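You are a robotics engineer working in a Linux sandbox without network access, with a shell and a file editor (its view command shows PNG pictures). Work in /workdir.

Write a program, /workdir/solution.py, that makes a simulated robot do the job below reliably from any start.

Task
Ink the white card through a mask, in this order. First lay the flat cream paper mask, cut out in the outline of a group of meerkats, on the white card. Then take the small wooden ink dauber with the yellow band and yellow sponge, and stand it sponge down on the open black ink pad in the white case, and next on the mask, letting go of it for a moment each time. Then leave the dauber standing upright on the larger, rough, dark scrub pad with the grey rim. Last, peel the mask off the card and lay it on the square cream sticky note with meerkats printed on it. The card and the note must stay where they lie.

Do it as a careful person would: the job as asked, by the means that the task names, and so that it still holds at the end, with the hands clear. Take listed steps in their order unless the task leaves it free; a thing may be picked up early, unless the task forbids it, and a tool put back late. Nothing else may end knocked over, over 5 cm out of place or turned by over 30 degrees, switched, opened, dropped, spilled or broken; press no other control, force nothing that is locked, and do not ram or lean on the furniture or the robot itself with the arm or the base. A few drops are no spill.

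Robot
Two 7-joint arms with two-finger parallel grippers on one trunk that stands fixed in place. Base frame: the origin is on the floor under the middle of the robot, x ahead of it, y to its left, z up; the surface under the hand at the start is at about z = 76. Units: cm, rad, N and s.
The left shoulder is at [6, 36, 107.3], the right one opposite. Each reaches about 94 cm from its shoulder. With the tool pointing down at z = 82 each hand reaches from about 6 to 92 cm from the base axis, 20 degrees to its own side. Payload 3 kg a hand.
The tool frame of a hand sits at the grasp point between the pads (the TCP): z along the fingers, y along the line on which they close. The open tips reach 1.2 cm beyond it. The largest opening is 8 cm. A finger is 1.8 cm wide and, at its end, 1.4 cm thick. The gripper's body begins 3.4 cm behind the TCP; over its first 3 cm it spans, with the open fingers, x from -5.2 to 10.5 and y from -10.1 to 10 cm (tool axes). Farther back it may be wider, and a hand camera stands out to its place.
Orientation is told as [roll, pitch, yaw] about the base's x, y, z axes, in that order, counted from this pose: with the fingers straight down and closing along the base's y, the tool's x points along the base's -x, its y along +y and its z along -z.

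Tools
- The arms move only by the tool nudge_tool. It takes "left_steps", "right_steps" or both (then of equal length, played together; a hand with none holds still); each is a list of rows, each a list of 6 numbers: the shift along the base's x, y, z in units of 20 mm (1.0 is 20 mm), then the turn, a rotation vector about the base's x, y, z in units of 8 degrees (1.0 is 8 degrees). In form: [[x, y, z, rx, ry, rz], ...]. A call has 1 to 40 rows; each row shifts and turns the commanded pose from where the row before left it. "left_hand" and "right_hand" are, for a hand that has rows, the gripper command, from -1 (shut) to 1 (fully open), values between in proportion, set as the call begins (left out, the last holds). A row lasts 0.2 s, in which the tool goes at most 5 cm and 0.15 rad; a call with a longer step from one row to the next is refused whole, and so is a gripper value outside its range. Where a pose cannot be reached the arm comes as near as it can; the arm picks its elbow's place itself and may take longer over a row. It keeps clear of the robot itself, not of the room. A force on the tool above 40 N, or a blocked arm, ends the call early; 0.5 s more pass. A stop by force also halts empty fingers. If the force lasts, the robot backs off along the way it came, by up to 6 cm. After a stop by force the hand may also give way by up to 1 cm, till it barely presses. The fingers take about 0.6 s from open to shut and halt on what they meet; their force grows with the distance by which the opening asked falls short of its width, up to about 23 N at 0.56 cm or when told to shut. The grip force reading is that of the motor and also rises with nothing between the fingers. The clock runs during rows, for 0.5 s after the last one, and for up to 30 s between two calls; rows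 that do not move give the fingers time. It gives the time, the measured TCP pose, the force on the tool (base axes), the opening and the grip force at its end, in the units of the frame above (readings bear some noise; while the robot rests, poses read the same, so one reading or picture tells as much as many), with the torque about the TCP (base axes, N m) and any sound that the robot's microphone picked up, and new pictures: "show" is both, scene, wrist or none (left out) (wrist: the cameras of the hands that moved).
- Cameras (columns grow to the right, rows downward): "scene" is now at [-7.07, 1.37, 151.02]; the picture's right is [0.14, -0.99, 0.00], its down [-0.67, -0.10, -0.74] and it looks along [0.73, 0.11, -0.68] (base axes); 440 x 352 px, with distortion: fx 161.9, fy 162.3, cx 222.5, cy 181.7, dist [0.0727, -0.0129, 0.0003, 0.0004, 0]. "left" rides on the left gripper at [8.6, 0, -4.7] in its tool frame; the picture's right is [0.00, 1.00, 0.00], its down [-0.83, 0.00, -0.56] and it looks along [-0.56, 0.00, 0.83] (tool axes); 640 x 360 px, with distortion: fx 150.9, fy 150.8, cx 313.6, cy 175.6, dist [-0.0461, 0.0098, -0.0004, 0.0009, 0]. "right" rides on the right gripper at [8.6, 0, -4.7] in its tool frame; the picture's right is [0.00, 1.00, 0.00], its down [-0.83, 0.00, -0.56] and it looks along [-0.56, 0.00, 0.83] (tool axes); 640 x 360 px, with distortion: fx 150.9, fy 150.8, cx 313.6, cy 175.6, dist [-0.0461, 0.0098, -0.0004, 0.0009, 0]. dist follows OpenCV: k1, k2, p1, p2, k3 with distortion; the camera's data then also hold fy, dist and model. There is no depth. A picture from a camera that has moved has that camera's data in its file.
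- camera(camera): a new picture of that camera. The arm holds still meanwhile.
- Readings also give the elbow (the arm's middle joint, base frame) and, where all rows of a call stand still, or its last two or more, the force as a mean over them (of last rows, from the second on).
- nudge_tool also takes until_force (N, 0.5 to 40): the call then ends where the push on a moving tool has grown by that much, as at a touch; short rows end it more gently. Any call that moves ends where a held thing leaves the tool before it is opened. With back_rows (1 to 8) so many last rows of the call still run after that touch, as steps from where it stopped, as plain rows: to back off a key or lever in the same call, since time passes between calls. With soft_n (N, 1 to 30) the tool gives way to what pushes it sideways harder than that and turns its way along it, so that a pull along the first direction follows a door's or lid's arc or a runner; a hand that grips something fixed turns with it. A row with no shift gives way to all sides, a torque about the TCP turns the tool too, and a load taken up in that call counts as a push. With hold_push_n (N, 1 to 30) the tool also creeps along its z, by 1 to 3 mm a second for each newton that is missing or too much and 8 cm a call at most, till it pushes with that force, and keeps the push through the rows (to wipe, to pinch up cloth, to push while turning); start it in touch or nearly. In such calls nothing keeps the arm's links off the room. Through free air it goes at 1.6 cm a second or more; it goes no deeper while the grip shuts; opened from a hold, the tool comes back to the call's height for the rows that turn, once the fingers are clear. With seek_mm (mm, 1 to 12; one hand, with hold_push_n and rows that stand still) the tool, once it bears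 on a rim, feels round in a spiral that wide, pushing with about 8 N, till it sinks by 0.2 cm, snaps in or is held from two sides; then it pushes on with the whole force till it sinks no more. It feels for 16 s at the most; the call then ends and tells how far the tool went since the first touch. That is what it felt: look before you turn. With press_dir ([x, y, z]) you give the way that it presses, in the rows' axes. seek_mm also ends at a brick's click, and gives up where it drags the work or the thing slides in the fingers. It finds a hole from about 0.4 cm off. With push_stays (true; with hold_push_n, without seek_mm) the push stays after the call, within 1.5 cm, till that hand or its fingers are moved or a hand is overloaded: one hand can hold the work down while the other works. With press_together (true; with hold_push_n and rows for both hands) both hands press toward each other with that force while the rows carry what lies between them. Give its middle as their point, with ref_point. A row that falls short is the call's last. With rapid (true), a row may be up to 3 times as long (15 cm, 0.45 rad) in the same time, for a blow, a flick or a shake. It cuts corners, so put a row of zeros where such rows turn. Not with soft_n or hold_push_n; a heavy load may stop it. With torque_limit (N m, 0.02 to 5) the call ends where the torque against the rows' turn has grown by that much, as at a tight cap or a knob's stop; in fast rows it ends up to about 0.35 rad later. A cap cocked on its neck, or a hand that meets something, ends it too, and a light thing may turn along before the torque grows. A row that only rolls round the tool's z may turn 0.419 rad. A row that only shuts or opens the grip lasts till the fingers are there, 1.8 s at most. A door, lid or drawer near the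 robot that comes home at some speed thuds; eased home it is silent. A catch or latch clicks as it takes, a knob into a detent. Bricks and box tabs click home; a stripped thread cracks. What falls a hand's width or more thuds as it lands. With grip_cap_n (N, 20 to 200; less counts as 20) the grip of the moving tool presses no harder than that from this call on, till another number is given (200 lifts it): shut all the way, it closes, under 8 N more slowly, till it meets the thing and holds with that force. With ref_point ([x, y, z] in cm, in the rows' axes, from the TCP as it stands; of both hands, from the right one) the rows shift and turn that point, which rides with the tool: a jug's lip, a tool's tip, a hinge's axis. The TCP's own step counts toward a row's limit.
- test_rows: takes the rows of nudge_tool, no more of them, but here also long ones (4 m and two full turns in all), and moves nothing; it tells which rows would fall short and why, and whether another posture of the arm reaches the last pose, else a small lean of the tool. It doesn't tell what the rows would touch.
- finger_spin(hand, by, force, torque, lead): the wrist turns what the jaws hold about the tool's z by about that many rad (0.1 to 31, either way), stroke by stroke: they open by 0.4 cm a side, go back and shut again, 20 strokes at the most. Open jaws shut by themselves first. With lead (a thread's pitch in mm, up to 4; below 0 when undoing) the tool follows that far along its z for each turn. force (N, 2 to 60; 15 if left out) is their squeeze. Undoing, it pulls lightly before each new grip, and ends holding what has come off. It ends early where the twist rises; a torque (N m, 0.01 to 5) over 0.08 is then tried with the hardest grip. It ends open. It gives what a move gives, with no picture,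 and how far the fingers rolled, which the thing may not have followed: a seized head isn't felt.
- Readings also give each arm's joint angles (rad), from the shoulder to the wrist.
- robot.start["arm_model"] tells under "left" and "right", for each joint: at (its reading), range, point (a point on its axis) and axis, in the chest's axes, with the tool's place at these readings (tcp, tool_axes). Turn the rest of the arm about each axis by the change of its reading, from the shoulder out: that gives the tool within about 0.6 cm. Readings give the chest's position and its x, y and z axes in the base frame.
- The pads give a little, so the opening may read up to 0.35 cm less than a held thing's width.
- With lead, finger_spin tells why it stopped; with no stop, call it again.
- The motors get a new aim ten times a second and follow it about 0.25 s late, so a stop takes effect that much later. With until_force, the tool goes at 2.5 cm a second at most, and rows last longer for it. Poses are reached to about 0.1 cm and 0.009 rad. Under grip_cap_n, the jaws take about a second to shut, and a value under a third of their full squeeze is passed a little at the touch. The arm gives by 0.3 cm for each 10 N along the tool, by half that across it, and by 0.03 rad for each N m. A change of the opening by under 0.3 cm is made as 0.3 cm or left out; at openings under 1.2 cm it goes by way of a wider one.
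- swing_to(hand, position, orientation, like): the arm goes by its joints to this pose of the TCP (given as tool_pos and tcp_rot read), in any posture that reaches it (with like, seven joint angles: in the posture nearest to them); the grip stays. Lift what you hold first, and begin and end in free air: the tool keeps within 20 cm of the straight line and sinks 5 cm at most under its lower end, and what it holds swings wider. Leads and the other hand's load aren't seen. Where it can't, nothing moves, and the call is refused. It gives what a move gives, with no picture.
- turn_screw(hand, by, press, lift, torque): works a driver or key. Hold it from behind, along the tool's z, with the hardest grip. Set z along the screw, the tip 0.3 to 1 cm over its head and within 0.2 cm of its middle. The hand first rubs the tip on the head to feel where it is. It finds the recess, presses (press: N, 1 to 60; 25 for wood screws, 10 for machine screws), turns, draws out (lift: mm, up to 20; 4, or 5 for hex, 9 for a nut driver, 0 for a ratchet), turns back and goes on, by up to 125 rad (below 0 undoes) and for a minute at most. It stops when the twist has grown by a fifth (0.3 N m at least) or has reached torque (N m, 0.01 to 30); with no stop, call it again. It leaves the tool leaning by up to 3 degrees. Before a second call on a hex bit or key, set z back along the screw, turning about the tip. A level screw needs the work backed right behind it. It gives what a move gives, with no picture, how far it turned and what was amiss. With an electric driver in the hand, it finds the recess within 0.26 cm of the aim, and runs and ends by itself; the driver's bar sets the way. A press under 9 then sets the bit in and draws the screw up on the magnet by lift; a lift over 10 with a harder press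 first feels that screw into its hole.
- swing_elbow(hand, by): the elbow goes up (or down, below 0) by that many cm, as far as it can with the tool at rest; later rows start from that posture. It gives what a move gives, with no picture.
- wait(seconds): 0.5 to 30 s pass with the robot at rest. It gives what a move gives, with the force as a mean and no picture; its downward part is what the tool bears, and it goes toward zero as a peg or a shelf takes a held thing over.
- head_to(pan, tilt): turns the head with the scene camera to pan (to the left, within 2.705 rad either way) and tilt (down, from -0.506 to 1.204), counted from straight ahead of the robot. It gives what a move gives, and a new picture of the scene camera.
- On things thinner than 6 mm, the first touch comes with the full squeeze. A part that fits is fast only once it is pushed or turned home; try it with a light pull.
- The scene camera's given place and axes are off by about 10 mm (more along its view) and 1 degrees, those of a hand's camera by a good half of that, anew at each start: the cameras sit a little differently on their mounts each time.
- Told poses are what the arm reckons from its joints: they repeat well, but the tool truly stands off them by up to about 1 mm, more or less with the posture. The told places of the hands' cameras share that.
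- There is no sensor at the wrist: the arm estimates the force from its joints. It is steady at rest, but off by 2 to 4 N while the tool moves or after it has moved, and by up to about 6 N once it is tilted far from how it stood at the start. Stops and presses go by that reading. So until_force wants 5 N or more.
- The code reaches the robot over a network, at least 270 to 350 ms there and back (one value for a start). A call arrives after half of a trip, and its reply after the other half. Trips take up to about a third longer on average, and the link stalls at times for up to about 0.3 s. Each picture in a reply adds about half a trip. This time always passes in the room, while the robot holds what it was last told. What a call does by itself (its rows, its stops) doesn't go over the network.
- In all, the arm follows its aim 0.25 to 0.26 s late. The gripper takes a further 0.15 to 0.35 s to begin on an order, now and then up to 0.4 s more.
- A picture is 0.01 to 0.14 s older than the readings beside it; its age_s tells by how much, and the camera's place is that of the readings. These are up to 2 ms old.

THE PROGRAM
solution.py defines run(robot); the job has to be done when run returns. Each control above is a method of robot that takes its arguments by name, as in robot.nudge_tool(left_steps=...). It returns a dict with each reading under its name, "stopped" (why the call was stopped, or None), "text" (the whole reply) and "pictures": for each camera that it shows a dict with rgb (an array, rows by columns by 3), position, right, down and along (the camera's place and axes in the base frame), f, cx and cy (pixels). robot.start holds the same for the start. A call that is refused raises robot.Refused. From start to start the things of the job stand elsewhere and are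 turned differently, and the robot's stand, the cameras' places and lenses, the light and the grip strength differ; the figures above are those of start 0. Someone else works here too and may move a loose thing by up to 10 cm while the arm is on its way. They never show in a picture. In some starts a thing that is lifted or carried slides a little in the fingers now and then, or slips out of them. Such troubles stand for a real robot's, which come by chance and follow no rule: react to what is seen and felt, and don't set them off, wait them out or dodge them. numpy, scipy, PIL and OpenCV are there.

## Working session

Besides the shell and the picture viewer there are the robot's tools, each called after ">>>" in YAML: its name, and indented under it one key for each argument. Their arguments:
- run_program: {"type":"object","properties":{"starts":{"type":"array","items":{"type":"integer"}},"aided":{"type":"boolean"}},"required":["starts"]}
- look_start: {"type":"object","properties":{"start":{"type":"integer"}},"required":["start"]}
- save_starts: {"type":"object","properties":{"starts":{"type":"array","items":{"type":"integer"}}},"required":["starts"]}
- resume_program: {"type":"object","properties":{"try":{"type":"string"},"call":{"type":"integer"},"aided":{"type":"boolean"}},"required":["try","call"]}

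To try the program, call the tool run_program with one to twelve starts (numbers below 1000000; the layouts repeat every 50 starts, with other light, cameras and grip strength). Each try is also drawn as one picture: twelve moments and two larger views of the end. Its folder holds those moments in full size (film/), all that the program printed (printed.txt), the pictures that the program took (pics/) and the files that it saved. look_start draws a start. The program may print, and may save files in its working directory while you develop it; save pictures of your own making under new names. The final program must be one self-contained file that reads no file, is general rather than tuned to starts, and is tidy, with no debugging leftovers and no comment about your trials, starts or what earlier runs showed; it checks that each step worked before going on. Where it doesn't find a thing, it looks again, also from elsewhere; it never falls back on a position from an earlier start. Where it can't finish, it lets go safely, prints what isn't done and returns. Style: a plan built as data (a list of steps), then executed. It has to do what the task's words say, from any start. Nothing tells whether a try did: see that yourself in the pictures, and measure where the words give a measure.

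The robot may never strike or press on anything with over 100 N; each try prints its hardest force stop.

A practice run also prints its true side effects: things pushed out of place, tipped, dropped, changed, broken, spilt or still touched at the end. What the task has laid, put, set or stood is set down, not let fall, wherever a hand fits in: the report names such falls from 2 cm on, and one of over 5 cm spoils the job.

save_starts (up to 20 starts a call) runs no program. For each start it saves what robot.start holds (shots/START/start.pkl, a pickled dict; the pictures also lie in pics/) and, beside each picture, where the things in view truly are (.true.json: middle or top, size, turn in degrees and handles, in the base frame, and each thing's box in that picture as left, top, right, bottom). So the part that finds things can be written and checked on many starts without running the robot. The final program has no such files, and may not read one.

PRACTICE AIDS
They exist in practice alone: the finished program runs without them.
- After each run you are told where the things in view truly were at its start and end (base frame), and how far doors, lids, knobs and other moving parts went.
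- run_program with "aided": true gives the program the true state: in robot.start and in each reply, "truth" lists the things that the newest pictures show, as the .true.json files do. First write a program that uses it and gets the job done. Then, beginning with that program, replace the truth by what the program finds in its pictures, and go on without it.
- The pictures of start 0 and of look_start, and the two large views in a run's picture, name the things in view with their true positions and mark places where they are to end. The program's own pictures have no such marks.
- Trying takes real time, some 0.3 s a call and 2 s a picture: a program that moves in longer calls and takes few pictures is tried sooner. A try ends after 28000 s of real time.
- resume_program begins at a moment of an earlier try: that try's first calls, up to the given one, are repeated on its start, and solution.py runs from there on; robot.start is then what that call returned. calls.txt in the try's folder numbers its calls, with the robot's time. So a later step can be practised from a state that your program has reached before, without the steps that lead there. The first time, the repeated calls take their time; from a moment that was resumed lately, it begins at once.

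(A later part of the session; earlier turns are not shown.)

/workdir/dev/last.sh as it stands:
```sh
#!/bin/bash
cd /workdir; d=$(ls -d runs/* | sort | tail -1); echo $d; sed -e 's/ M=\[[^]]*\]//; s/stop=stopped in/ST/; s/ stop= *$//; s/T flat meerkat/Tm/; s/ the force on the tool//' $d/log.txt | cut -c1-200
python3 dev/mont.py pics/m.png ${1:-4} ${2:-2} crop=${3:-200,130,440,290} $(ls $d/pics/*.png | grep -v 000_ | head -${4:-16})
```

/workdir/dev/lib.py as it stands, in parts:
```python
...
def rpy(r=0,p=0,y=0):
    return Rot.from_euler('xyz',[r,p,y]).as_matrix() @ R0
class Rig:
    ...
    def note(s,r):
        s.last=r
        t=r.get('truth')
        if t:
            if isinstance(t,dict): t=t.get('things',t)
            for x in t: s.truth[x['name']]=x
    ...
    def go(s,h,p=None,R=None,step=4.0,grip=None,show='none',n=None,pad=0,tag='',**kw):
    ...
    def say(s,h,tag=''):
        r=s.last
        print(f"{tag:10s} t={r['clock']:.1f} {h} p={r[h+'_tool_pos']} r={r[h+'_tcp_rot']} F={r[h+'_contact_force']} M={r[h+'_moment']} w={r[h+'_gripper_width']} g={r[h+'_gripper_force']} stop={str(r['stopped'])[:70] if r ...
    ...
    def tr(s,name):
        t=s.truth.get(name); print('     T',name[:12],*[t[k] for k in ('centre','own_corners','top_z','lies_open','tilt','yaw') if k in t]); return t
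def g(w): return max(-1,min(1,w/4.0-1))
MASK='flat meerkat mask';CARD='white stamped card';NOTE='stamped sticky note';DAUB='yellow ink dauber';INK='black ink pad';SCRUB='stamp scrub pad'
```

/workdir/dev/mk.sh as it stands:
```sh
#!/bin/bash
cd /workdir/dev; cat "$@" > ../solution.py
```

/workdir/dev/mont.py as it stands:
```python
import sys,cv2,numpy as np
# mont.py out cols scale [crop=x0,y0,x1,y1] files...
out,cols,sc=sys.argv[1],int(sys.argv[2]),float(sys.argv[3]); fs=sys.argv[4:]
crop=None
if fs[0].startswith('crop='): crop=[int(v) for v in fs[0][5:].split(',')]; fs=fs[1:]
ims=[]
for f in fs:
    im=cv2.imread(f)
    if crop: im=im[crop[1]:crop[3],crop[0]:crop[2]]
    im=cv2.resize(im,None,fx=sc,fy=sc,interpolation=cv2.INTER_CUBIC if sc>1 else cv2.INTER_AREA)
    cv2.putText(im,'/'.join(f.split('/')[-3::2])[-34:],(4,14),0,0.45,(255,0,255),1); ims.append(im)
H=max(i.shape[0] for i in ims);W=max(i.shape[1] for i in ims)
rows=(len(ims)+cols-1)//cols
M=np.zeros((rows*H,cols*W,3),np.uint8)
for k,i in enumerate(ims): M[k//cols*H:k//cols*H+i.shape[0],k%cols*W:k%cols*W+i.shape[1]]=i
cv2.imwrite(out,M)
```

View /workdir/pics/m.png

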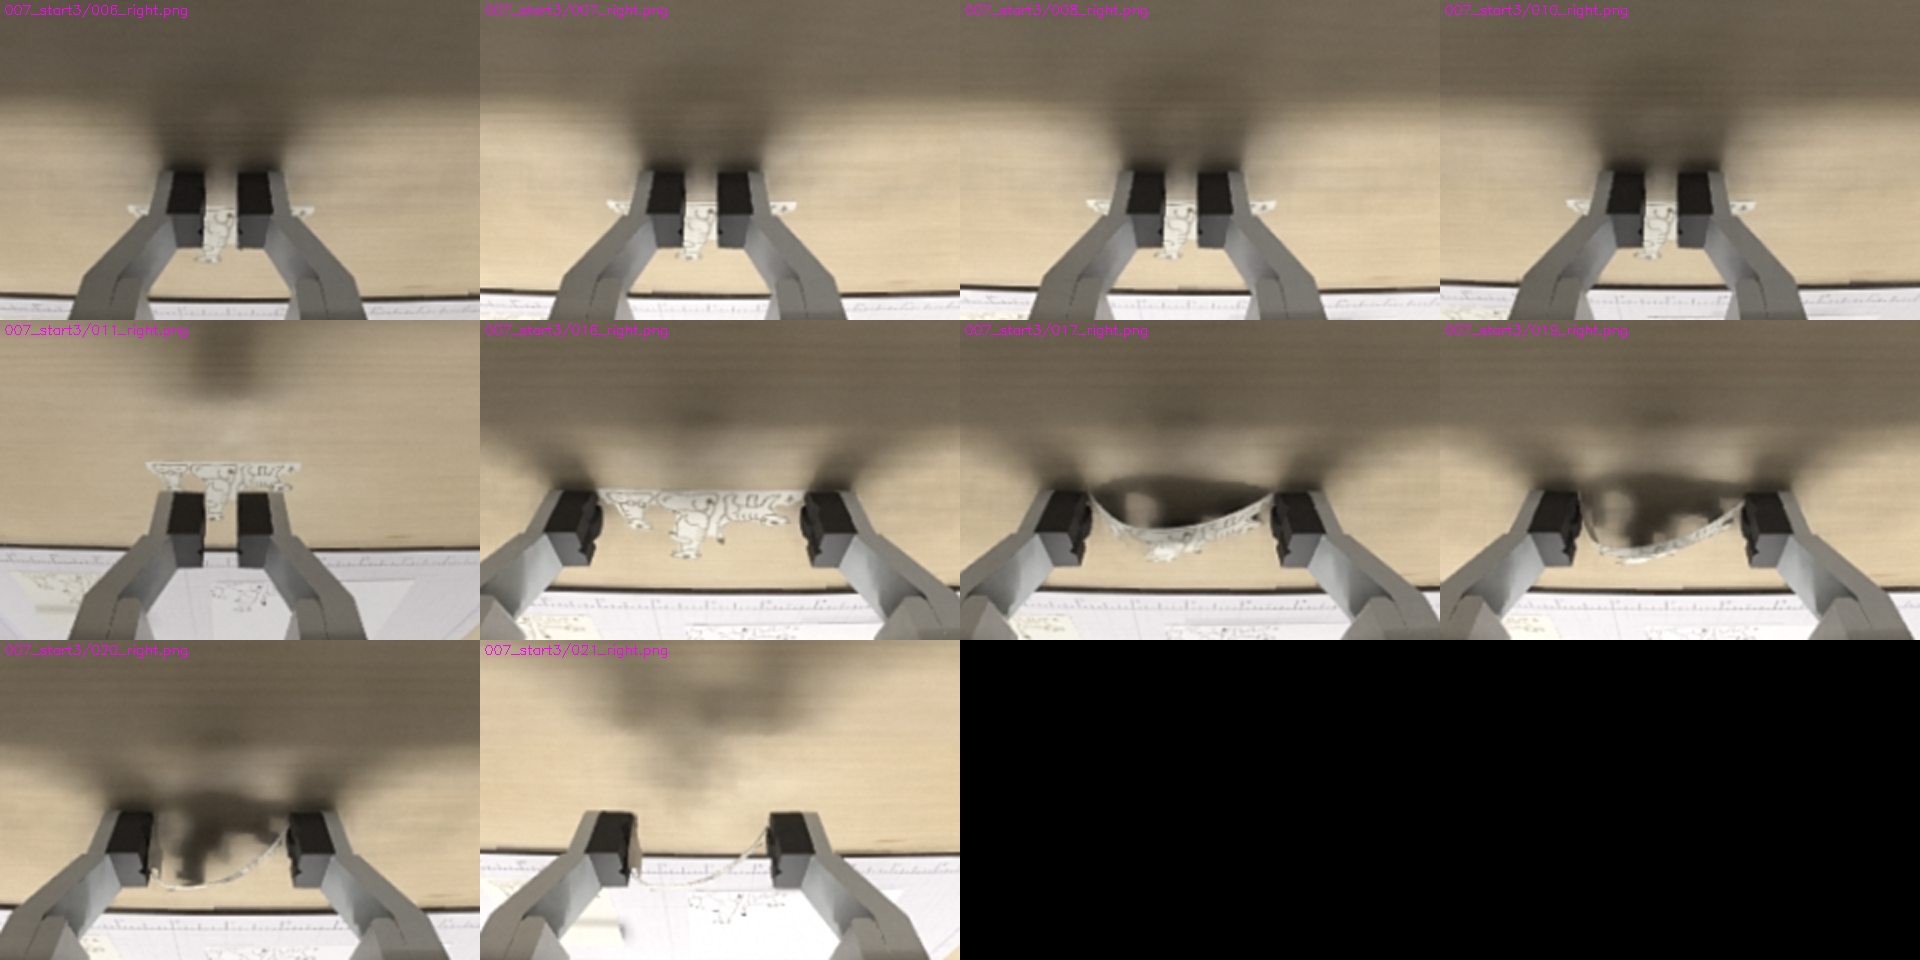

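```bash
cd /workdir/dev; cat >> lib.py <<'E'
TIP=1.18
def rel(r,h,d=(0,0,0),rv=(0,0,0),n=2,pad=0,grip=None,show='none',tag='',**kw):
    row=[float(v)/n/2 for v in d]+[float(v)/n/math.radians(8) for v in rv]
    a={h+'_steps':[row]*n+[[0]*6]*pad}
    if grip is not None: a[h+'_hand']=float(grip)
    x=r.robot.nudge_tool(show=show,**a,**kw); r.note(x); r.say(h,tag); return x
def tcp_from_pin(th,w,s=1):
    # TCP (u along +B, z) relative to where finger A's lowest edge touches; th>0 raises B
    a=w/2+(1.4 if th>0 else 0)
    u=a*math.cos(th)-TIP*math.sin(th); z=a*math.sin(th)+TIP*math.cos(th)
    if th<=0: u+=1.4
    return np.array([u,z])
E
cat > e5.py <<'E'
def run(robot):
    r=Rig(robot); h='right'
    r.go('left',[50,35,105])
    m=np.array(r.tr(MASK)['centre'])
    w=3.6; th=-0.018
    r.go(h,[m[0]-0.5,m[1]+3.7-w/2,78],rpy(th),grip=g(w),pad=2)
    r.go(h,[m[0]-0.5,m[1]+3.7-w/2,77.7],rpy(th),pad=2)
    rel(r,h,[0,0,-1],n=8,until_force=5,tag='touch')
    rel(r,h,[0,0,-0.15],pad=2,tag='push',show='wrist')
    def step(th2,w2,slide=0):
        nonlocal th,w
        d=tcp_from_pin(th2,w2)-tcp_from_pin(th,w)
        rel(r,h,[0,d[0]+slide,d[1]],[th2-th,0,0],n=4,grip=g(w2),show='wrist',tag='%.2f %.1f'%(th2,w2)); r.tr(MASK)
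        th,w=th2,w2
    step(th,3.1)
    step(0.1,3.1)
    step(0.2,3.1)
    step(0.3,3.1)
    step(0.4,2.8)
    step(0.4,2.2)
    step(0.3,1.5)
    step(0.1,1.2)
    step(0.0,0.0)
    rel(r,h,[0,0,5],n=5,show='wrist',tag='lift'); r.tr(MASK)
E
./mk.sh lib.py e5.py
```

```text
(no output)
```

>>> run_program:
  starts: [3]
  aided: true

```text
start 3: the program ran to its end; ended at 29 s after 15 calls; force stops 0; side effects: none; picture: runs/008_start3/film.png
truly, at the start (base frame, cm): flat meerkat mask middle [41.4, 0.0, 76.0], its own corners [[40.0, 3.4, 76.0], [40.0, -3.4, 76.0], [43.9, -1.2, 76.0], [44.1, -0.1, 76.0]], 100% lying open; white stamped card middle [55.9, 5.6, 76.3], its own corners [[50.8, 11.9, 76.3], [50.8, -0.8, 76.3], [61.0, -0.8, 76.3], [61.0, 11.9, 76.3]], 100% lying open; yellow ink dauber middle [34.3, -23.3, 78.5], turned 70.0 degrees; black ink pad middle [69.3, -16.2, 77.7], turned -84.0 degrees; stamp scrub pad middle [30.8, 41.6, 76.7], turned -180.0 degrees; stamped sticky note middle [53.8, -9.3, 76.5], its own corners [[50.0, -5.5, 76.3], [50.0, -13.1, 76.3], [57.6, -13.0, 76.8], [57.5, -5.4, 76.8]], 100% lying open; ink pad lid middle [69.3, -16.2, 76.7], turned -84.0 degrees; grid paper pad middle [61.7, -2.1, 76.1], turned -90.0 degrees; meerkat stamp middle [69.1, 9.4, 78.3], turned -87.0 degrees; large acrylic block middle [69.8, 8.9, 77.1], turned -86.0 degrees; cream card middle [51.5, -46.0, 76.0], its own corners [[47.5, -41.0, 76.0], [48.1, -51.4, 76.0], [55.5, -51.0, 76.0], [54.9, -40.6, 76.0]], 100% lying open; lid of the red ink pad middle [64.7, -45.0, 77.7], turned to -0.0 degrees (shut 0.0, open 170.0); red ink pad middle [65.0, -45.0, 76.7], turned -90.0 degrees; blue cap middle [71.0, 43.0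, 77.6], turned -90.0 degrees; blue ink cube middle [71.0, 43.0, 76.8], turned -90.0 degrees; small acrylic block middle [87.0, 20.0, 76.8], turned -95.0 degrees
truly, at the end (base frame, cm): flat meerkat mask middle [41.4, 0.0, 76.0], its own corners [[40.0, 3.2, 76.1], [40.0, -3.4, 76.0], [43.9, -1.2, 76.0], [44.1, -0.1, 76.0]], 100% lying open; white stamped card middle [55.9, 5.6, 76.3], its own corners [[50.8, 11.9, 76.3], [50.8, -0.8, 76.3], [61.0, -0.8, 76.3], [61.0, 11.9, 76.3]], 100% lying open; yellow ink dauber middle [34.3, -23.3, 78.5], turned 70.0 degrees; black ink pad middle [69.3, -16.2, 77.7], turned -84.0 degrees; stamp scrub pad middle [30.8, 41.6, 76.7], turned -180.0 degrees; stamped sticky note middle [53.8, -9.3, 76.5], its own corners [[50.0, -5.5, 76.3], [50.0, -13.1, 76.3], [57.6, -13.0, 76.8], [57.5, -5.4, 76.8]], 100% lying open; grid paper pad middle [61.7, -2.1, 76.1], turned -90.0 degrees; meerkat stamp middle [69.1, 9.4, 78.3], turned -87.0 degrees; large acrylic block middle [69.8, 8.9, 77.1], turned -86.0 degrees; ink pad lid middle [69.3, -16.2, 76.7], turned -84.0 degrees; blue cap middle [71.0, 43.0, 77.6], turned -90.0 degrees; blue ink cube middle [71.0, 43.0, 76.8], turned -90.0 degrees; red cap middle [69.0, 50.0, 77.6], turned -90.0 degrees; red ink cube middle [69.0, 50.0, 76.8], turned -90.0 degrees; disc magnet middle [51.3, 63.6, 77.4], turned -90.0 degrees; disc magnet middle [54.0, 63.6, 77.4], turned -90.0 degrees
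truly, parts that move: lid of the red ink pad turns from 0 (shut) to 170 (open) degrees: -0 at the start, -0 to -0 on the way, -0 at the end
```

```bash
cd /workdir; dev/last.sh
```

```text
runs/008_start3
           t=1.7 left p=[50.01, 34.95, 105.0] r=[-0.002, 0.0, 0.0] F=[-1.0, -1.2, 0.5] w=7.99 g=0.0
     Tm [41.4, 0.0, 76.0] [[40.0, 3.4, 76.0], [40.0, -3.4, 76.0], [43.9, -1.2, 76.0], [44.1, -0.1, 76.0]] 76.0 1.0
           t=4.7 right p=[40.94, 2.0, 78.01] r=[-0.014, -0.004, -0.003] F=[0.7, 0.7, 1.7] w=3.59 g=0.0
           t=6.1 right p=[40.88, 1.85, 77.67] r=[-0.021, 0.003, 0.004] F=[1.6, 1.0, 1.6] w=3.59 g=0.1
touch      t=8.2 right p=[40.87, 1.86, 77.24] r=[-0.021, 0.003, 0.004] F=[1.1, 1.3, 2.8] w=3.59 g=0.1 ST row 6 (right hand): changed by as muc 
push       t=9.9 right p=[40.87, 1.86, 77.24] r=[-0.019, 0.002, 0.004] F=[0.4, 0.7, 5.4] w=3.59 g=0.0
-0.02 3.1  t=12.1 right p=[40.88, 1.77, 77.23] r=[-0.018, 0.0, 0.003] F=[0.0, 3.1, 6.7] w=3.03 g=0.0
     Tm [41.4, 0.0, 76.0] [[40.0, 3.2, 76.0], [40.0, -3.4, 76.0], [43.9, -1.2, 76.0], [44.1, -0.1, 76.0]] 76.0 1.0
0.10 3.1   t=13.8 right p=[40.91, 1.43, 77.52] r=[0.094, 0.003, 0.004] F=[-1.4, 0.1, 4.4] w=3.07 g=0.1
     Tm [41.4, 0.0, 76.0] [[40.0, 3.2, 76.1], [40.0, -3.4, 76.0], [43.9, -1.2, 76.0], [44.1, -0.1, 76.0]] 76.1 1.0
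0.20 3.1   t=15.6 right p=[40.92, 1.3, 77.77] r=[0.192, 0.002, 0.0] F=[1.5, -0.9, 5.1] w=3.11 g=0.2
     Tm [41.4, 0.0, 76.0] [[40.0, 3.2, 76.1], [40.0, -3.4, 76.0], [43.9, -1.2, 76.0], [44.1, -0.1, 76.0]] 76.1 1.0
0.30 3.1   t=17.4 right p=[40.93, 1.08, 78.06] r=[0.295, 0.007, 0.0] F=[1.1, 0.5, 4.0] w=3.07 g=0.0
     Tm [41.4, 0.0, 76.0] [[40.0, 3.2, 76.1], [40.0, -3.4, 76.0], [43.9, -1.2, 76.0], [44.1, -0.1, 76.0]] 76.1 1.0
0.40 2.8   t=19.2 right p=[40.89, 0.8, 78.21] r=[0.394, 0.005, 0.005] F=[-0.5, 0.5, 3.1] w=2.7 g=0.1
     Tm [41.4, 0.0, 76.0] [[40.0, 3.2, 76.1], [40.0, -3.4, 76.0], [43.9, -1.2, 76.0], [44.1, -0.1, 76.0]] 76.1 1.0
0.40 2.2   t=21.3 right p=[40.88, 0.59, 78.1] r=[0.396, 0.005, 0.007] F=[-0.6, 3.4, 4.6] w=2.11 g=0.1
     Tm [41.4, 0.0, 76.0] [[40.0, 3.2, 76.1], [40.0, -3.4, 76.0], [43.9, -1.2, 76.0], [44.1, -0.1, 76.0]] 76.1 1.0
0.30 1.5   t=23.1 right p=[40.89, 0.42, 77.83] r=[0.298, 0.002, 0.007] F=[1.7, 0.9, 5.1] w=1.48 g=0.0
     Tm [41.4, 0.0, 76.0] [[40.0, 3.2, 76.1], [40.0, -3.4, 76.0], [43.9, -1.2, 76.0], [44.1, -0.1, 76.0]] 76.1 1.0
0.10 1.2   t=24.9 right p=[40.91, 0.51, 77.43] r=[0.091, 0.005, 0.002] F=[0.6, 0.1, 5.7] w=1.15 g=0.1
     Tm [41.4, 0.0, 76.0] [[40.0, 3.2, 76.1], [40.0, -3.4, 76.0], [43.9, -1.2, 76.0], [44.1, -0.1, 76.0]] 76.1 1.0
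0.00 0.0   t=26.6 right p=[40.93, 0.18, 77.27] r=[-0.002, 0.0, 0.002] F=[-0.2, 3.5, 7.9] w=0.0 g=16.6
     Tm [41.4, 0.0, 76.0] [[40.0, 3.2, 76.1], [40.0, -3.4, 76.0], [43.9, -1.2, 76.0], [44.1, -0.1, 76.0]] 76.1 1.0
lift       t=28.7 right p=[40.87, 0.01, 82.11] r=[-0.003, 0.0, 0.002] F=[0.4, 1.2, 1.5] w=0.0 g=17.5
     Tm [41.4, 0.0, 76.0] [[40.0, 3.2, 76.1], [40.0, -3.4, 76.0], [43.9, -1.2, 76.0], [44.1, -0.1, 76.0]] 76.1 1.0
```

View /workdir/pics/m.png

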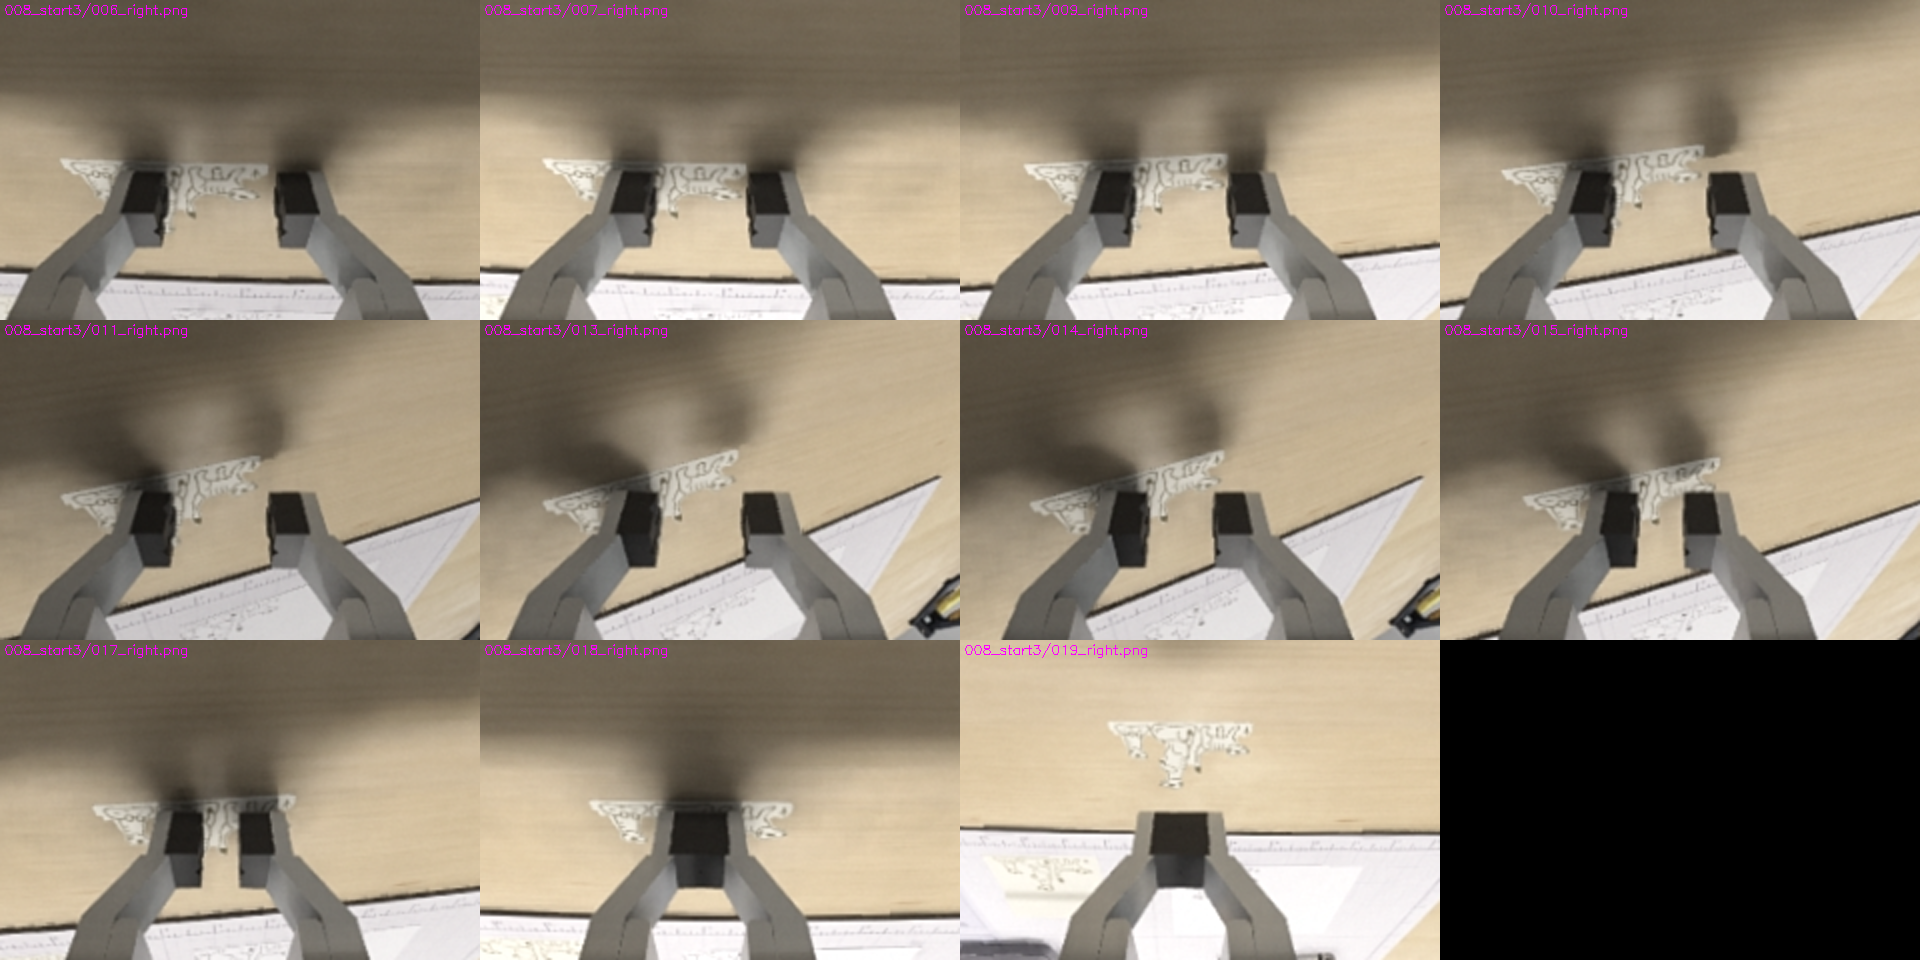

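```bash
cd /workdir; python3 dev/mont.py pics/m.png 2 7 crop=250,165,380,265 runs/008_start3/pics/0{06,07,09,19}_right.png
```

```text
(no output)
```

View /workdir/pics/m.png

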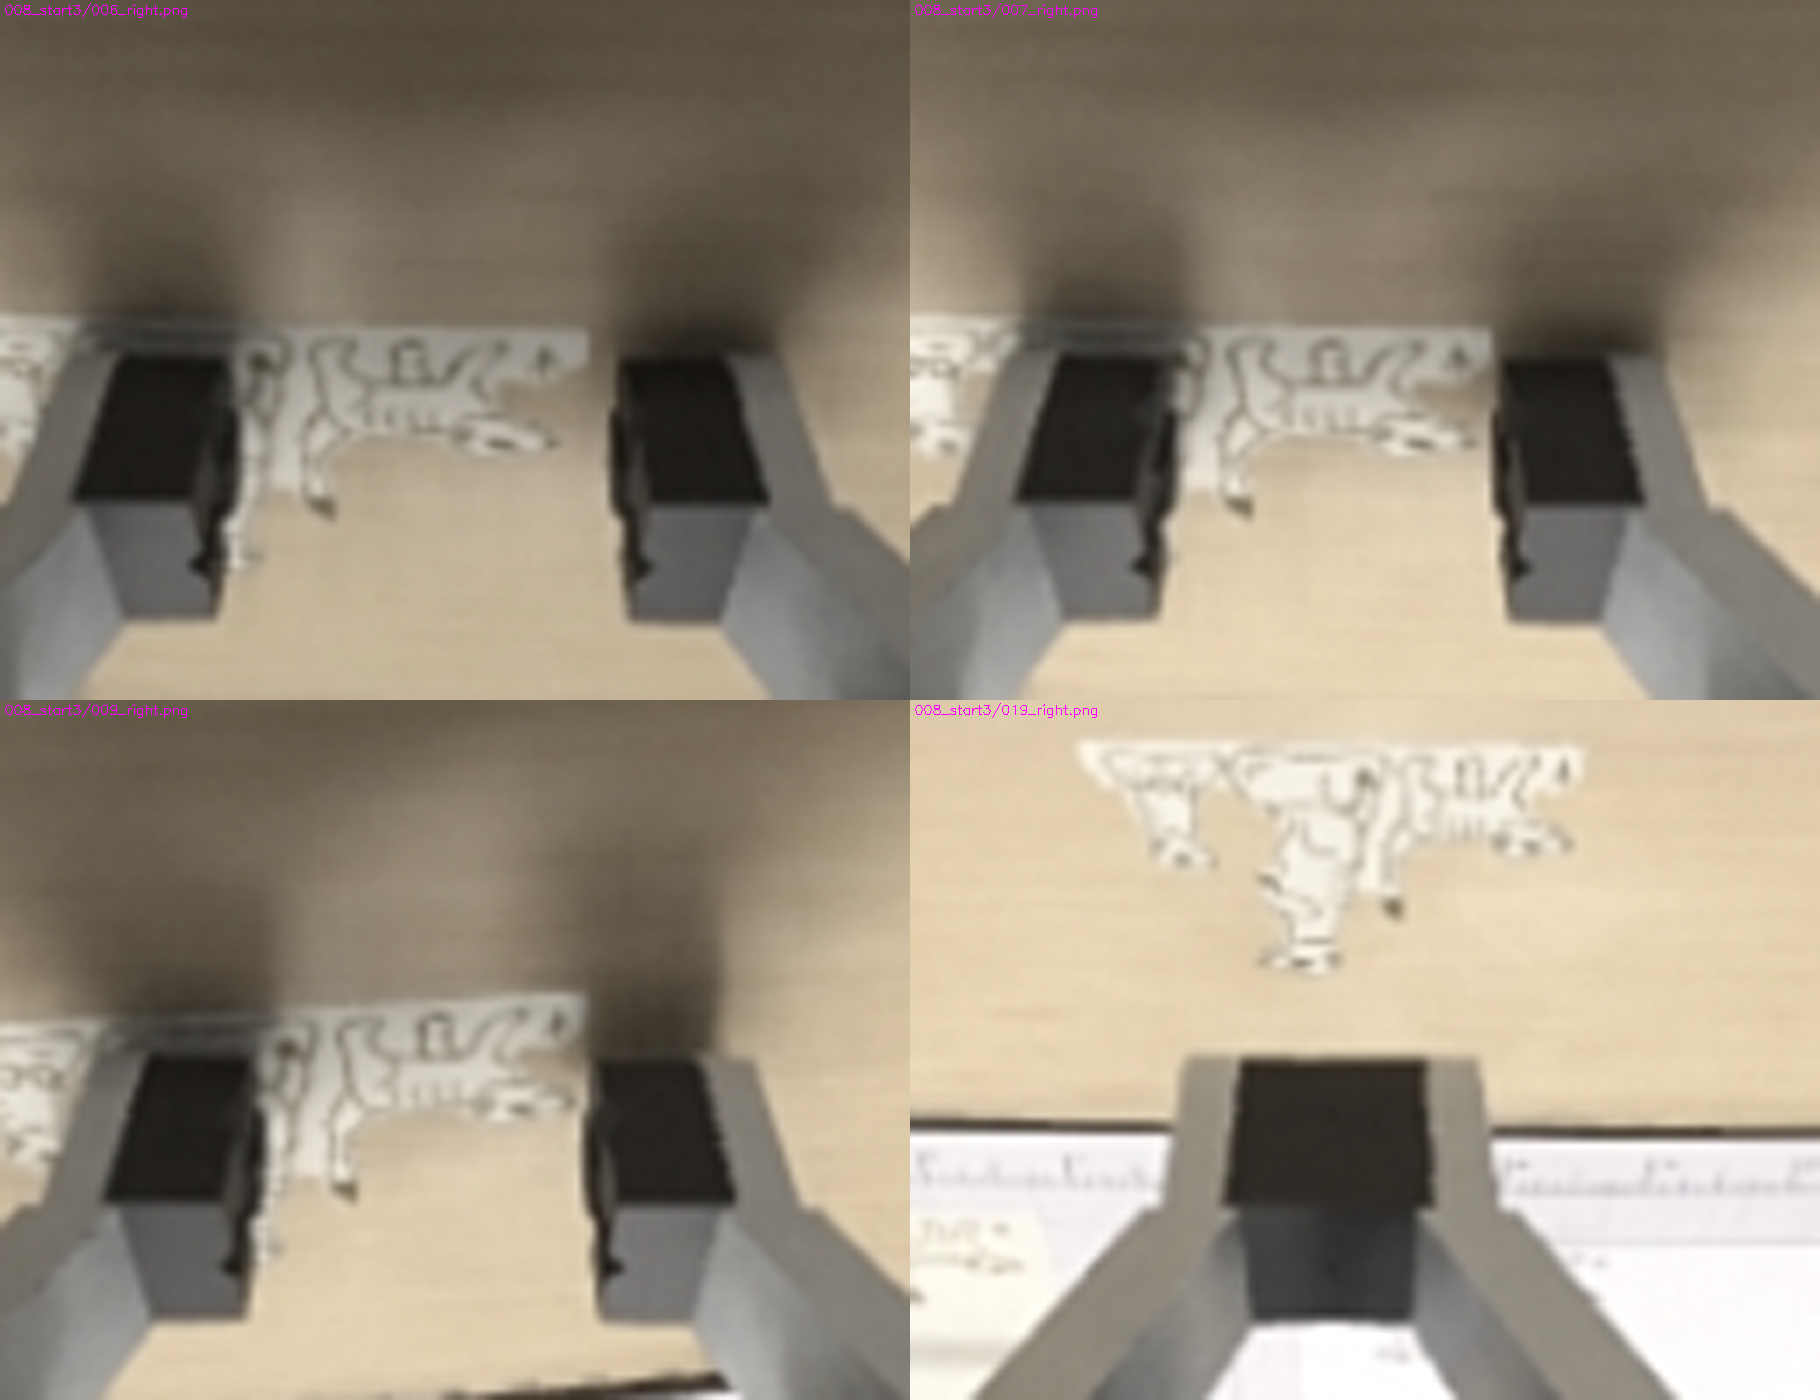

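```bash
cd /workdir/dev; cat >> lib.py <<'E'
class Peel:
    """edge: point on the edge B pushes; u: unit vector from A to B; s: +1 if B is the +y finger"""
    def __init__(P,r,h,edge,u,s,w,z=76.0,gap=0.3,th=None,push=0.15):
        P.r,P.h,P.w=r,h,w; u=np.array([u[0],u[1],0.0]); P.u=u
        P.ax=np.cross(u,[0,0,1.0]); P.th=-0.09/(w+1.4) if th is None else th
        ty=u*s; P.Ry=rpy(0,0,math.atan2(-ty[0],ty[1]))
        R=Rot.from_rotvec(P.ax*P.th).as_matrix()@P.Ry
        c=np.array([edge[0],edge[1],z])+u*(gap-w/2)
        r.go(h,c+[0,0,3],R,grip=g(w),pad=1)
        r.go(h,c+[0,0,1.7],R,pad=2)
        rel(r,h,[0,0,-1],n=8,until_force=5,tag='touch')
        rel(r,h,[0,0,-push],pad=2,tag='push')
    def step(P,th2,w2,slide=0,dz=0,n=4,show='wrist'):
        d=tcp_from_pin(th2,w2)-tcp_from_pin(P.th,P.w)
        rel(P.r,P.h,P.u*(d[0]+slide)+[0,0,d[1]+dz],P.ax*(th2-P.th),n=n,grip=g(w2),show=show,tag='%.2f %.1f'%(th2,w2)); P.r.tr(MASK)
        P.th,P.w=th2,w2
E
cat > e6.py <<'E'
def run(robot):
    r=Rig(robot); h='right'
    r.go('left',[50,35,105])
    m=np.array(r.tr(MASK)['centre'])
    if abs(m[0]-41.4)<1: P=Peel(r,h,m[:2]+[2.7,-0.6],(1,0),1,3.0)
    else: P=Peel(r,h,m[:2]+[-1.4,-0.5],(-1,0),-1,2.9)
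    w=P.w
    P.step(P.th,w-0.5); P.step(P.th,w-0.9)
    P.step(0.15,w-0.9); P.step(0.35,w-0.9); P.step(0.35,1.3); P.step(0.1,1.3); P.step(0,0)
    rel(r,h,[0,0,5],n=5,show='wrist',tag='lift'); r.tr(MASK)
E
./mk.sh lib.py e6.py
cat > last.sh <<'E'
#!/bin/bash
# last.sh nruns cols scale crop maxpics
cd /workdir; fs=""
for d in $(ls -d runs/* | sort | tail -${1:-1}); do echo $d; sed -e 's/ M=\[[^]]*\]//; s/stop=stopped in/ST/; s/ stop= *$//; s/T flat meerkat/Tm/; s/ the force on the tool//; s/, /,/g' $d/log.txt | cut -c1-200; fs="$fs $(ls $d/pics/*.png | grep -v 000_ | head -${5:-16})"; done
python3 dev/mont.py pics/m.png ${2:-4} ${3:-2.2} crop=${4:-220,150,420,280} $fs
E
```

```text
(no output)
```

>>> run_program:
  starts: [3,5]
  aided: true

```text
start 3: the program ran to its end; ended at 27 s after 13 calls; force stops 0; side effects: none; picture: runs/009_start3/film.png
truly, at the start (base frame, cm): flat meerkat mask middle [41.4, 0.0, 76.0], its own corners [[40.0, 3.4, 76.0], [40.0, -3.4, 76.0], [43.9, -1.2, 76.0], [44.1, -0.1, 76.0]], 100% lying open; white stamped card middle [55.9, 5.6, 76.3], its own corners [[50.8, 11.9, 76.3], [50.8, -0.8, 76.3], [61.0, -0.8, 76.3], [61.0, 11.9, 76.3]], 100% lying open; yellow ink dauber middle [34.3, -23.3, 78.5], turned 70.0 degrees; black ink pad middle [69.3, -16.2, 77.7], turned -84.0 degrees; stamp scrub pad middle [30.8, 41.6, 76.7], turned -180.0 degrees; stamped sticky note middle [53.8, -9.3, 76.5], its own corners [[50.0, -5.5, 76.3], [50.0, -13.1, 76.3], [57.6, -13.0, 76.8], [57.5, -5.4, 76.8]], 100% lying open; ink pad lid middle [69.3, -16.2, 76.7], turned -84.0 degrees; grid paper pad middle [61.7, -2.1, 76.1], turned -90.0 degrees; meerkat stamp middle [69.1, 9.4, 78.3], turned -87.0 degrees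; large acrylic block middle [69.8, 8.9, 77.1], turned -86.0 degrees; cream card middle [51.5, -46.0, 76.0], its own corners [[47.5, -41.0, 76.0], [48.1, -51.4, 76.0], [55.5, -51.0, 76.0], [54.9, -40.6, 76.0]], 100% lying open; lid of the red ink pad middle [64.7, -45.0, 77.7], turned to -0.0 degrees (shut 0.0, open 170.0); red ink pad middle [65.0, -45.0, 76.7], turned -90.0 degrees; blue cap middle [71.0, 43.0, 77.6], turned -90.0 degrees; blue ink cube middle [71.0, 43.0, 76.8], turned -90.0 degrees; small acrylic block middle [87.0, 20.0, 76.8], turned -95.0 degrees
truly, at the end (base frame, cm): flat meerkat mask middle [41.5, 0.0, 76.0], its own corners [[40.0, 3.4, 76.0], [40.1, -3.4, 76.0], [43.6, -1.2, 76.0], [43.6, -0.1, 76.0]], 100% lying open; white stamped card middle [55.9, 5.6, 76.3], its own corners [[50.8, 11.9, 76.3], [50.8, -0.8, 76.3], [61.0, -0.8, 76.3], [61.0, 11.9, 76.3]], 100% lying open; yellow ink dauber middle [34.3, -23.3, 78.5], turned 70.0 degrees; black ink pad middle [69.3, -16.2, 77.7], turned -84.0 degrees; stamp scrub pad middle [30.8, 41.6, 76.7], turned -180.0 degrees; stamped sticky note middle [53.8, -9.3, 76.5], its own corners [[50.0, -5.5, 76.3], [50.0, -13.1, 76.3], [57.6, -13.0, 76.8], [57.5, -5.4, 76.8]], 100% lying open; grid paper pad middle [61.7, -2.1, 76.1], turned -90.0 degrees; meerkat stamp middle [69.1, 9.4, 78.3], turned -87.0 degrees; large acrylic block middle [69.8, 8.9, 77.1], turned -86.0 degrees; ink pad lid middle [69.3, -16.2, 76.7], turned -84.0 degrees; blue cap middle [71.0, 43.0, 77.6], turned -90.0 degrees; blue ink cube middle [71.0, 43.0, 76.8], turned -90.0 degrees; red cap middle [69.0, 50.0, 77.6], turned -90.0 degrees; red ink cube middle [69.0, 50.0, 76.8], turned -90.0 degrees; disc magnet middle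 [51.3, 63.6, 77.4], turned -90.0 degrees; disc magnet middle [54.0, 63.6, 77.4], turned -90.0 degrees
truly, parts that move: lid of the red ink pad turns from 0 (shut) to 170 (open) degrees: -0 at the start, -0 to -0 on the way, -0 at the end

start 5: the program ran to its end; ended at 31 s after 13 calls; force stops 1, the hardest at 40 N; side effects: mask is still touched; picture: runs/009_start5/film.png
truly, at the start (base frame, cm): flat meerkat mask middle [46.4, -5.0, 76.0], its own corners [[45.0, -1.6, 76.0], [45.0, -8.4, 76.0], [48.9, -6.2, 76.0], [49.1, -5.1, 76.0]], 100% lying open; white stamped card middle [60.9, 0.6, 76.3], its own corners [[55.8, 6.9, 76.3], [55.8, -5.8, 76.3], [66.0, -5.8, 76.3], [66.0, 6.9, 76.3]], 100% lying open; yellow ink dauber middle [50.5, -23.4, 78.5], turned 106.0 degrees; black ink pad middle [74.3, -21.2, 77.7], turned -84.0 degrees; stamp scrub pad middle [59.7, 24.1, 76.7], turned -19.0 degrees; stamped sticky note middle [58.8, -14.3, 76.5], its own corners [[55.0, -10.5, 76.3], [55.0, -18.1, 76.3], [62.6, -18.0, 76.8], [62.5, -10.4, 76.8]], 100% lying open; blue cap middle [76.0, 38.0, 77.6], turned -90.0 degrees; blue ink cube middle [76.0, 38.0, 76.8], turned -90.0 degrees; meerkat stamp middle [74.1, 4.4, 78.3], turned -87.0 degrees; red cap middle [74.0, 45.0, 77.6], turned -90.0 degrees; large acrylic block middle [74.8, 3.9, 77.1], turned -86.0 degrees; red ink cube middle [74.0, 45.0, 76.8], turned -90.0 degrees; ink pad lid middle [74.3, -21.2, 76.7], turned -84.0 degrees; grid paper pad middle [66.7, -7.1, 76.1], turned -90.0 degrees; small acrylic block middle [92.0, 15.0, 76.8], turned -95.0 degrees; cream card middle [56.5, -51.0, 76.0], its own corners [[52.5, -46.0, 76.0], [53.1, -56.4, 76.0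], [60.5, -56.0, 76.0], [59.9, -45.6, 76.0]], 100% lying open
truly, at the end (base frame, cm): flat meerkat mask middle [47.4, -5.1, 81.1], its own corners [[46.4, -1.7, 81.2], [46.2, -8.3, 80.7], [49.2, -6.2, 81.0], [49.3, -5.0, 81.1]], 100% lying open; white stamped card middle [60.9, 0.6, 76.3], its own corners [[55.8, 6.9, 76.3], [55.8, -5.8, 76.3], [66.0, -5.8, 76.3], [66.0, 6.9, 76.3]], 100% lying open; yellow ink dauber middle [50.5, -23.4, 78.5], turned 106.0 degrees; black ink pad middle [74.3, -21.2, 77.7], turned -84.0 degrees; stamp scrub pad middle [59.7, 24.1, 76.7], turned -19.0 degrees; stamped sticky note middle [58.8, -14.3, 76.5], its own corners [[55.0, -10.5, 76.3], [55.0, -18.1, 76.3], [62.6, -18.0, 76.8], [62.5, -10.4, 76.8]], 100% lying open; grid paper pad middle [66.7, -7.1, 76.1], turned -90.0 degrees; meerkat stamp middle [74.1, 4.4, 78.3], turned -87.0 degrees; large acrylic block middle [74.8, 3.9, 77.1], turned -86.0 degrees; ink pad lid middle [74.3, -21.2, 76.7], turned -84.0 degrees; disc magnet middle [56.3, 58.6, 77.4], turned -90.0 degrees; disc magnet middle [59.0, 58.6, 77.4], turned -90.0 degrees; red cap middle [74.0, 45.0, 77.6], turned -90.0 degrees; blue cap middle [76.0, 38.0, 77.6], turned -90.0 degrees; red ink cube middle [74.0, 45.0, 76.8], turned -90.0 degrees; blue ink cube middle [76.0, 38.0, 76.8], turned -90.0 degrees
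truly, parts that move: lid of the red ink pad turns from 0 (shut) to 170 (open) degrees: -0 at the start, -0 to -0 on the way, -0 at the end
```

```bash
cd /workdir; dev/last.sh 2
```

```text
runs/009_start3
           t=1.7 left p=[50.01,34.95,105.0] r=[-0.002,0.0,0.0] F=[-1.0,-1.2,0.5] w=7.99 g=0.0
     Tm [41.4,0.0,76.0] [[40.0,3.4,76.0],[40.0,-3.4,76.0],[43.9,-1.2,76.0],[44.1,-0.1,76.0]] 76.0 1.0
           t=5.3 right p=[42.84,-0.64,79.07] r=[-0.019,0.0,-1.569] F=[-0.3,1.0,1.2] w=3.0 g=0.0
           t=6.7 right p=[42.87,-0.59,77.68] r=[-0.019,0.0,-1.569] F=[1.7,1.7,2.1] w=3.0 g=0.0
touch      t=8.7 right p=[42.88,-0.63,77.23] r=[-0.019,0.0,-1.568] F=[-0.2,0.3,2.7] w=3.0 g=0.3 ST row 6 (right hand): changed by as muc 
push       t=10.3 right p=[42.92,-0.64,77.23] r=[-0.019,0.0,-1.569] F=[-1.1,-0.2,6.4] w=3.0 g=0.4
-0.02 2.5  t=13.1 right p=[42.79,-0.61,77.24] r=[-0.019,0.003,-1.576] F=[2.1,0.1,5.2] w=2.55 g=0.0
     Tm [41.4,0.0,76.0] [[40.0,3.4,76.0],[40.0,-3.4,76.0],[43.7,-1.2,76.0],[43.8,-0.1,76.0]] 76.0 1.0
-0.02 2.1  t=15.3 right p=[42.59,-0.6,77.25] r=[-0.017,-0.002,-1.578] F=[5.0,0.8,6.0] w=2.04 g=0.0
     Tm [41.4,0.0,76.0] [[40.0,3.4,76.0],[40.0,-3.4,76.0],[43.5,-1.2,76.0],[43.5,-0.1,76.0]] 76.0 1.0
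0.15 2.1   t=17.1 right p=[42.3,-0.61,77.62] r=[0.145,-0.002,-1.571] F=[2.8,0.0,4.1] w=2.04 g=0.1
     Tm [41.4,0.0,76.0] [[40.0,3.4,76.0],[40.0,-3.4,76.0],[43.5,-1.2,76.0],[43.5,-0.1,76.0]] 76.0 1.0
0.35 2.1   t=18.9 right p=[41.8,-0.6,78.02] r=[0.349,0.0,-1.572] F=[0.4,-0.3,3.7] w=2.04 g=0.2
     Tm [41.4,0.0,76.0] [[40.0,3.4,76.0],[40.0,-3.4,76.0],[43.5,-1.2,76.0],[43.5,-0.1,76.0]] 76.0 1.0
0.35 1.3   t=21.1 right p=[41.54,-0.56,77.84] r=[0.351,0.002,-1.573] F=[1.1,0.3,7.2] w=1.29 g=0.3
     Tm [41.5,0.0,76.0] [[40.0,3.4,76.0],[40.1,-3.4,76.0],[43.6,-1.2,76.0],[43.6,-0.1,76.0]] 76.0 1.0
0.10 1.3   t=22.9 right p=[41.94,-0.58,77.46] r=[0.103,0.0,-1.572] F=[1.0,0.1,7.4] w=1.33 g=0.1
     Tm [41.5,0.0,76.0] [[40.0,3.4,76.0],[40.1,-3.4,76.0],[43.6,-1.2,76.0],[43.6,-0.1,76.0]] 76.0 1.0
0.00 0.0   t=24.6 right p=[41.52,-0.61,77.29] r=[0.004,-0.003,-1.575] F=[4.0,-0.3,5.4] w=0.0 g=18.0
     Tm [41.5,0.0,76.0] [[40.0,3.4,76.0],[40.1,-3.4,76.0],[43.6,-1.2,76.0],[43.6,-0.1,76.0]] 76.0 1.0
lift       t=26.6 right p=[41.42,-0.65,82.08] r=[0.002,-0.003,-1.575] F=[0.8,0.8,0.8] w=0.0 g=17.8
     Tm [41.5,0.0,76.0] [[40.0,3.4,76.0],[40.1,-3.4,76.0],[43.6,-1.2,76.0],[43.6,-0.1,76.0]] 76.0 1.0
runs/009_start5
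           t=1.5 left p=[49.93,35.01,104.98] r=[-0.002,-0.003,-0.002] F=[1.0,-0.6,-1.9] w=8.0 g=0.1
     Tm [46.4,-5.0,76.0] [[45.0,-1.6,76.0],[45.0,-8.4,76.0],[48.9,-6.2,76.0],[49.1,-5.1,76.0]] 76.0 1.0
           t=5.2 right p=[46.1,-5.43,78.95] r=[0.021,0.002,-1.571] F=[-1.8,-1.4,0.0] w=2.9 g=0.1
           t=6.7 right p=[46.15,-5.52,77.69] r=[0.021,0.002,-1.571] F=[-2.1,-1.1,-0.1] w=2.9 g=0.0
touch      t=8.7 right p=[46.06,-5.47,77.32] r=[0.021,0.0,-1.569] F=[-4.3,0.9,3.3] w=2.9 g=0.1 ST row 6 (right hand): changed by as muc 
push       t=10.4 right p=[46.09,-5.52,77.32] r=[0.019,0.002,-1.571] F=[-4.6,-0.7,5.3] w=2.93 g=0.7
-0.02 2.4  t=16.9 right p=[46.27,-5.49,77.35] r=[0.019,0.002,-1.572] F=[-3.1,-2.1,1.0] w=2.41 g=0.4
     Tm [46.5,-5.0,76.0] [[45.0,-1.6,76.0],[45.0,-8.4,76.0],[48.9,-6.2,76.0],[49.2,-5.1,76.0]] 76.0 1.0
-0.02 2.0  t=19.1 right p=[46.57,-5.54,77.38] r=[0.019,0.002,-1.571] F=[-3.4,1.7,4.9] w=1.94 g=0.0
     Tm [46.7,-5.0,76.2] [[45.3,-1.7,76.0],[45.4,-8.4,76.0],[48.9,-6.2,76.0],[49.2,-5.1,76.0]] 76.6 1.0
0.15 2.0   t=21.0 right p=[46.76,-5.52,77.66] r=[-0.143,-0.007,-1.572] F=[-4.3,-1.3,7.8] w=1.86 g=0.0
     Tm [46.6,-5.0,76.2] [[45.2,-1.7,76.0],[45.4,-8.4,76.0],[48.9,-6.2,76.0],[49.1,-5.1,76.0]] 76.7 1.0
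0.35 2.0   t=22.9 right p=[47.11,-5.55,78.06] r=[-0.345,0.002,-1.569] F=[-3.9,-1.6,7.6] w=1.88 g=0.0
     Tm [46.6,-5.0,76.2] [[45.2,-1.7,76.0],[45.4,-8.4,76.0],[48.9,-6.2,76.0],[49.1,-5.1,76.0]] 76.7 1.0
0.35 1.3   t=24.9 right p=[47.31,-5.55,77.95] r=[-0.356,0.002,-1.569] F=[-6.9,-0.2,7.0] w=1.19 g=0.1
     Tm [46.6,-5.0,76.2] [[45.2,-1.7,76.0],[45.4,-8.4,76.0],[48.9,-6.2,76.0],[49.1,-5.1,76.1]] 76.7 1.0
0.10 1.3   t=26.8 right p=[46.93,-5.53,77.54] r=[-0.105,-0.005,-1.573] F=[-6.0,-0.4,9.2] w=1.22 g=0.0
     Tm [46.7,-5.0,76.2] [[45.2,-1.7,76.0],[45.4,-8.4,76.0],[48.9,-6.2,76.0],[49.1,-5.1,76.1]] 76.5 1.0
0.00 0.0   t=28.8 right p=[47.49,-5.58,77.38] r=[-0.016,-0.005,-1.573] F=[-1.1,0.7,1.2] w=0.2 g=1.9 ST row 4 (right hand): passed its limit  
     Tm [47.4,-5.1,76.1] [[46.6,-1.7,76.3],[46.0,-8.3,76.0],[49.2,-6.2,76.1],[49.4,-5.1,76.1]] 77.0 1.0
lift       t=30.9 right p=[47.52,-5.56,82.39] r=[-0.016,-0.004,-1.573] F=[-2.5,-1.4,0.4] w=0.2 g=1.4
     Tm [47.4,-5.0,81.1] [[46.4,-1.7,81.3],[46.2,-8.3,80.7],[49.2,-6.2,81.0],[49.3,-5.0,81.1]] 82.0 1.0
```

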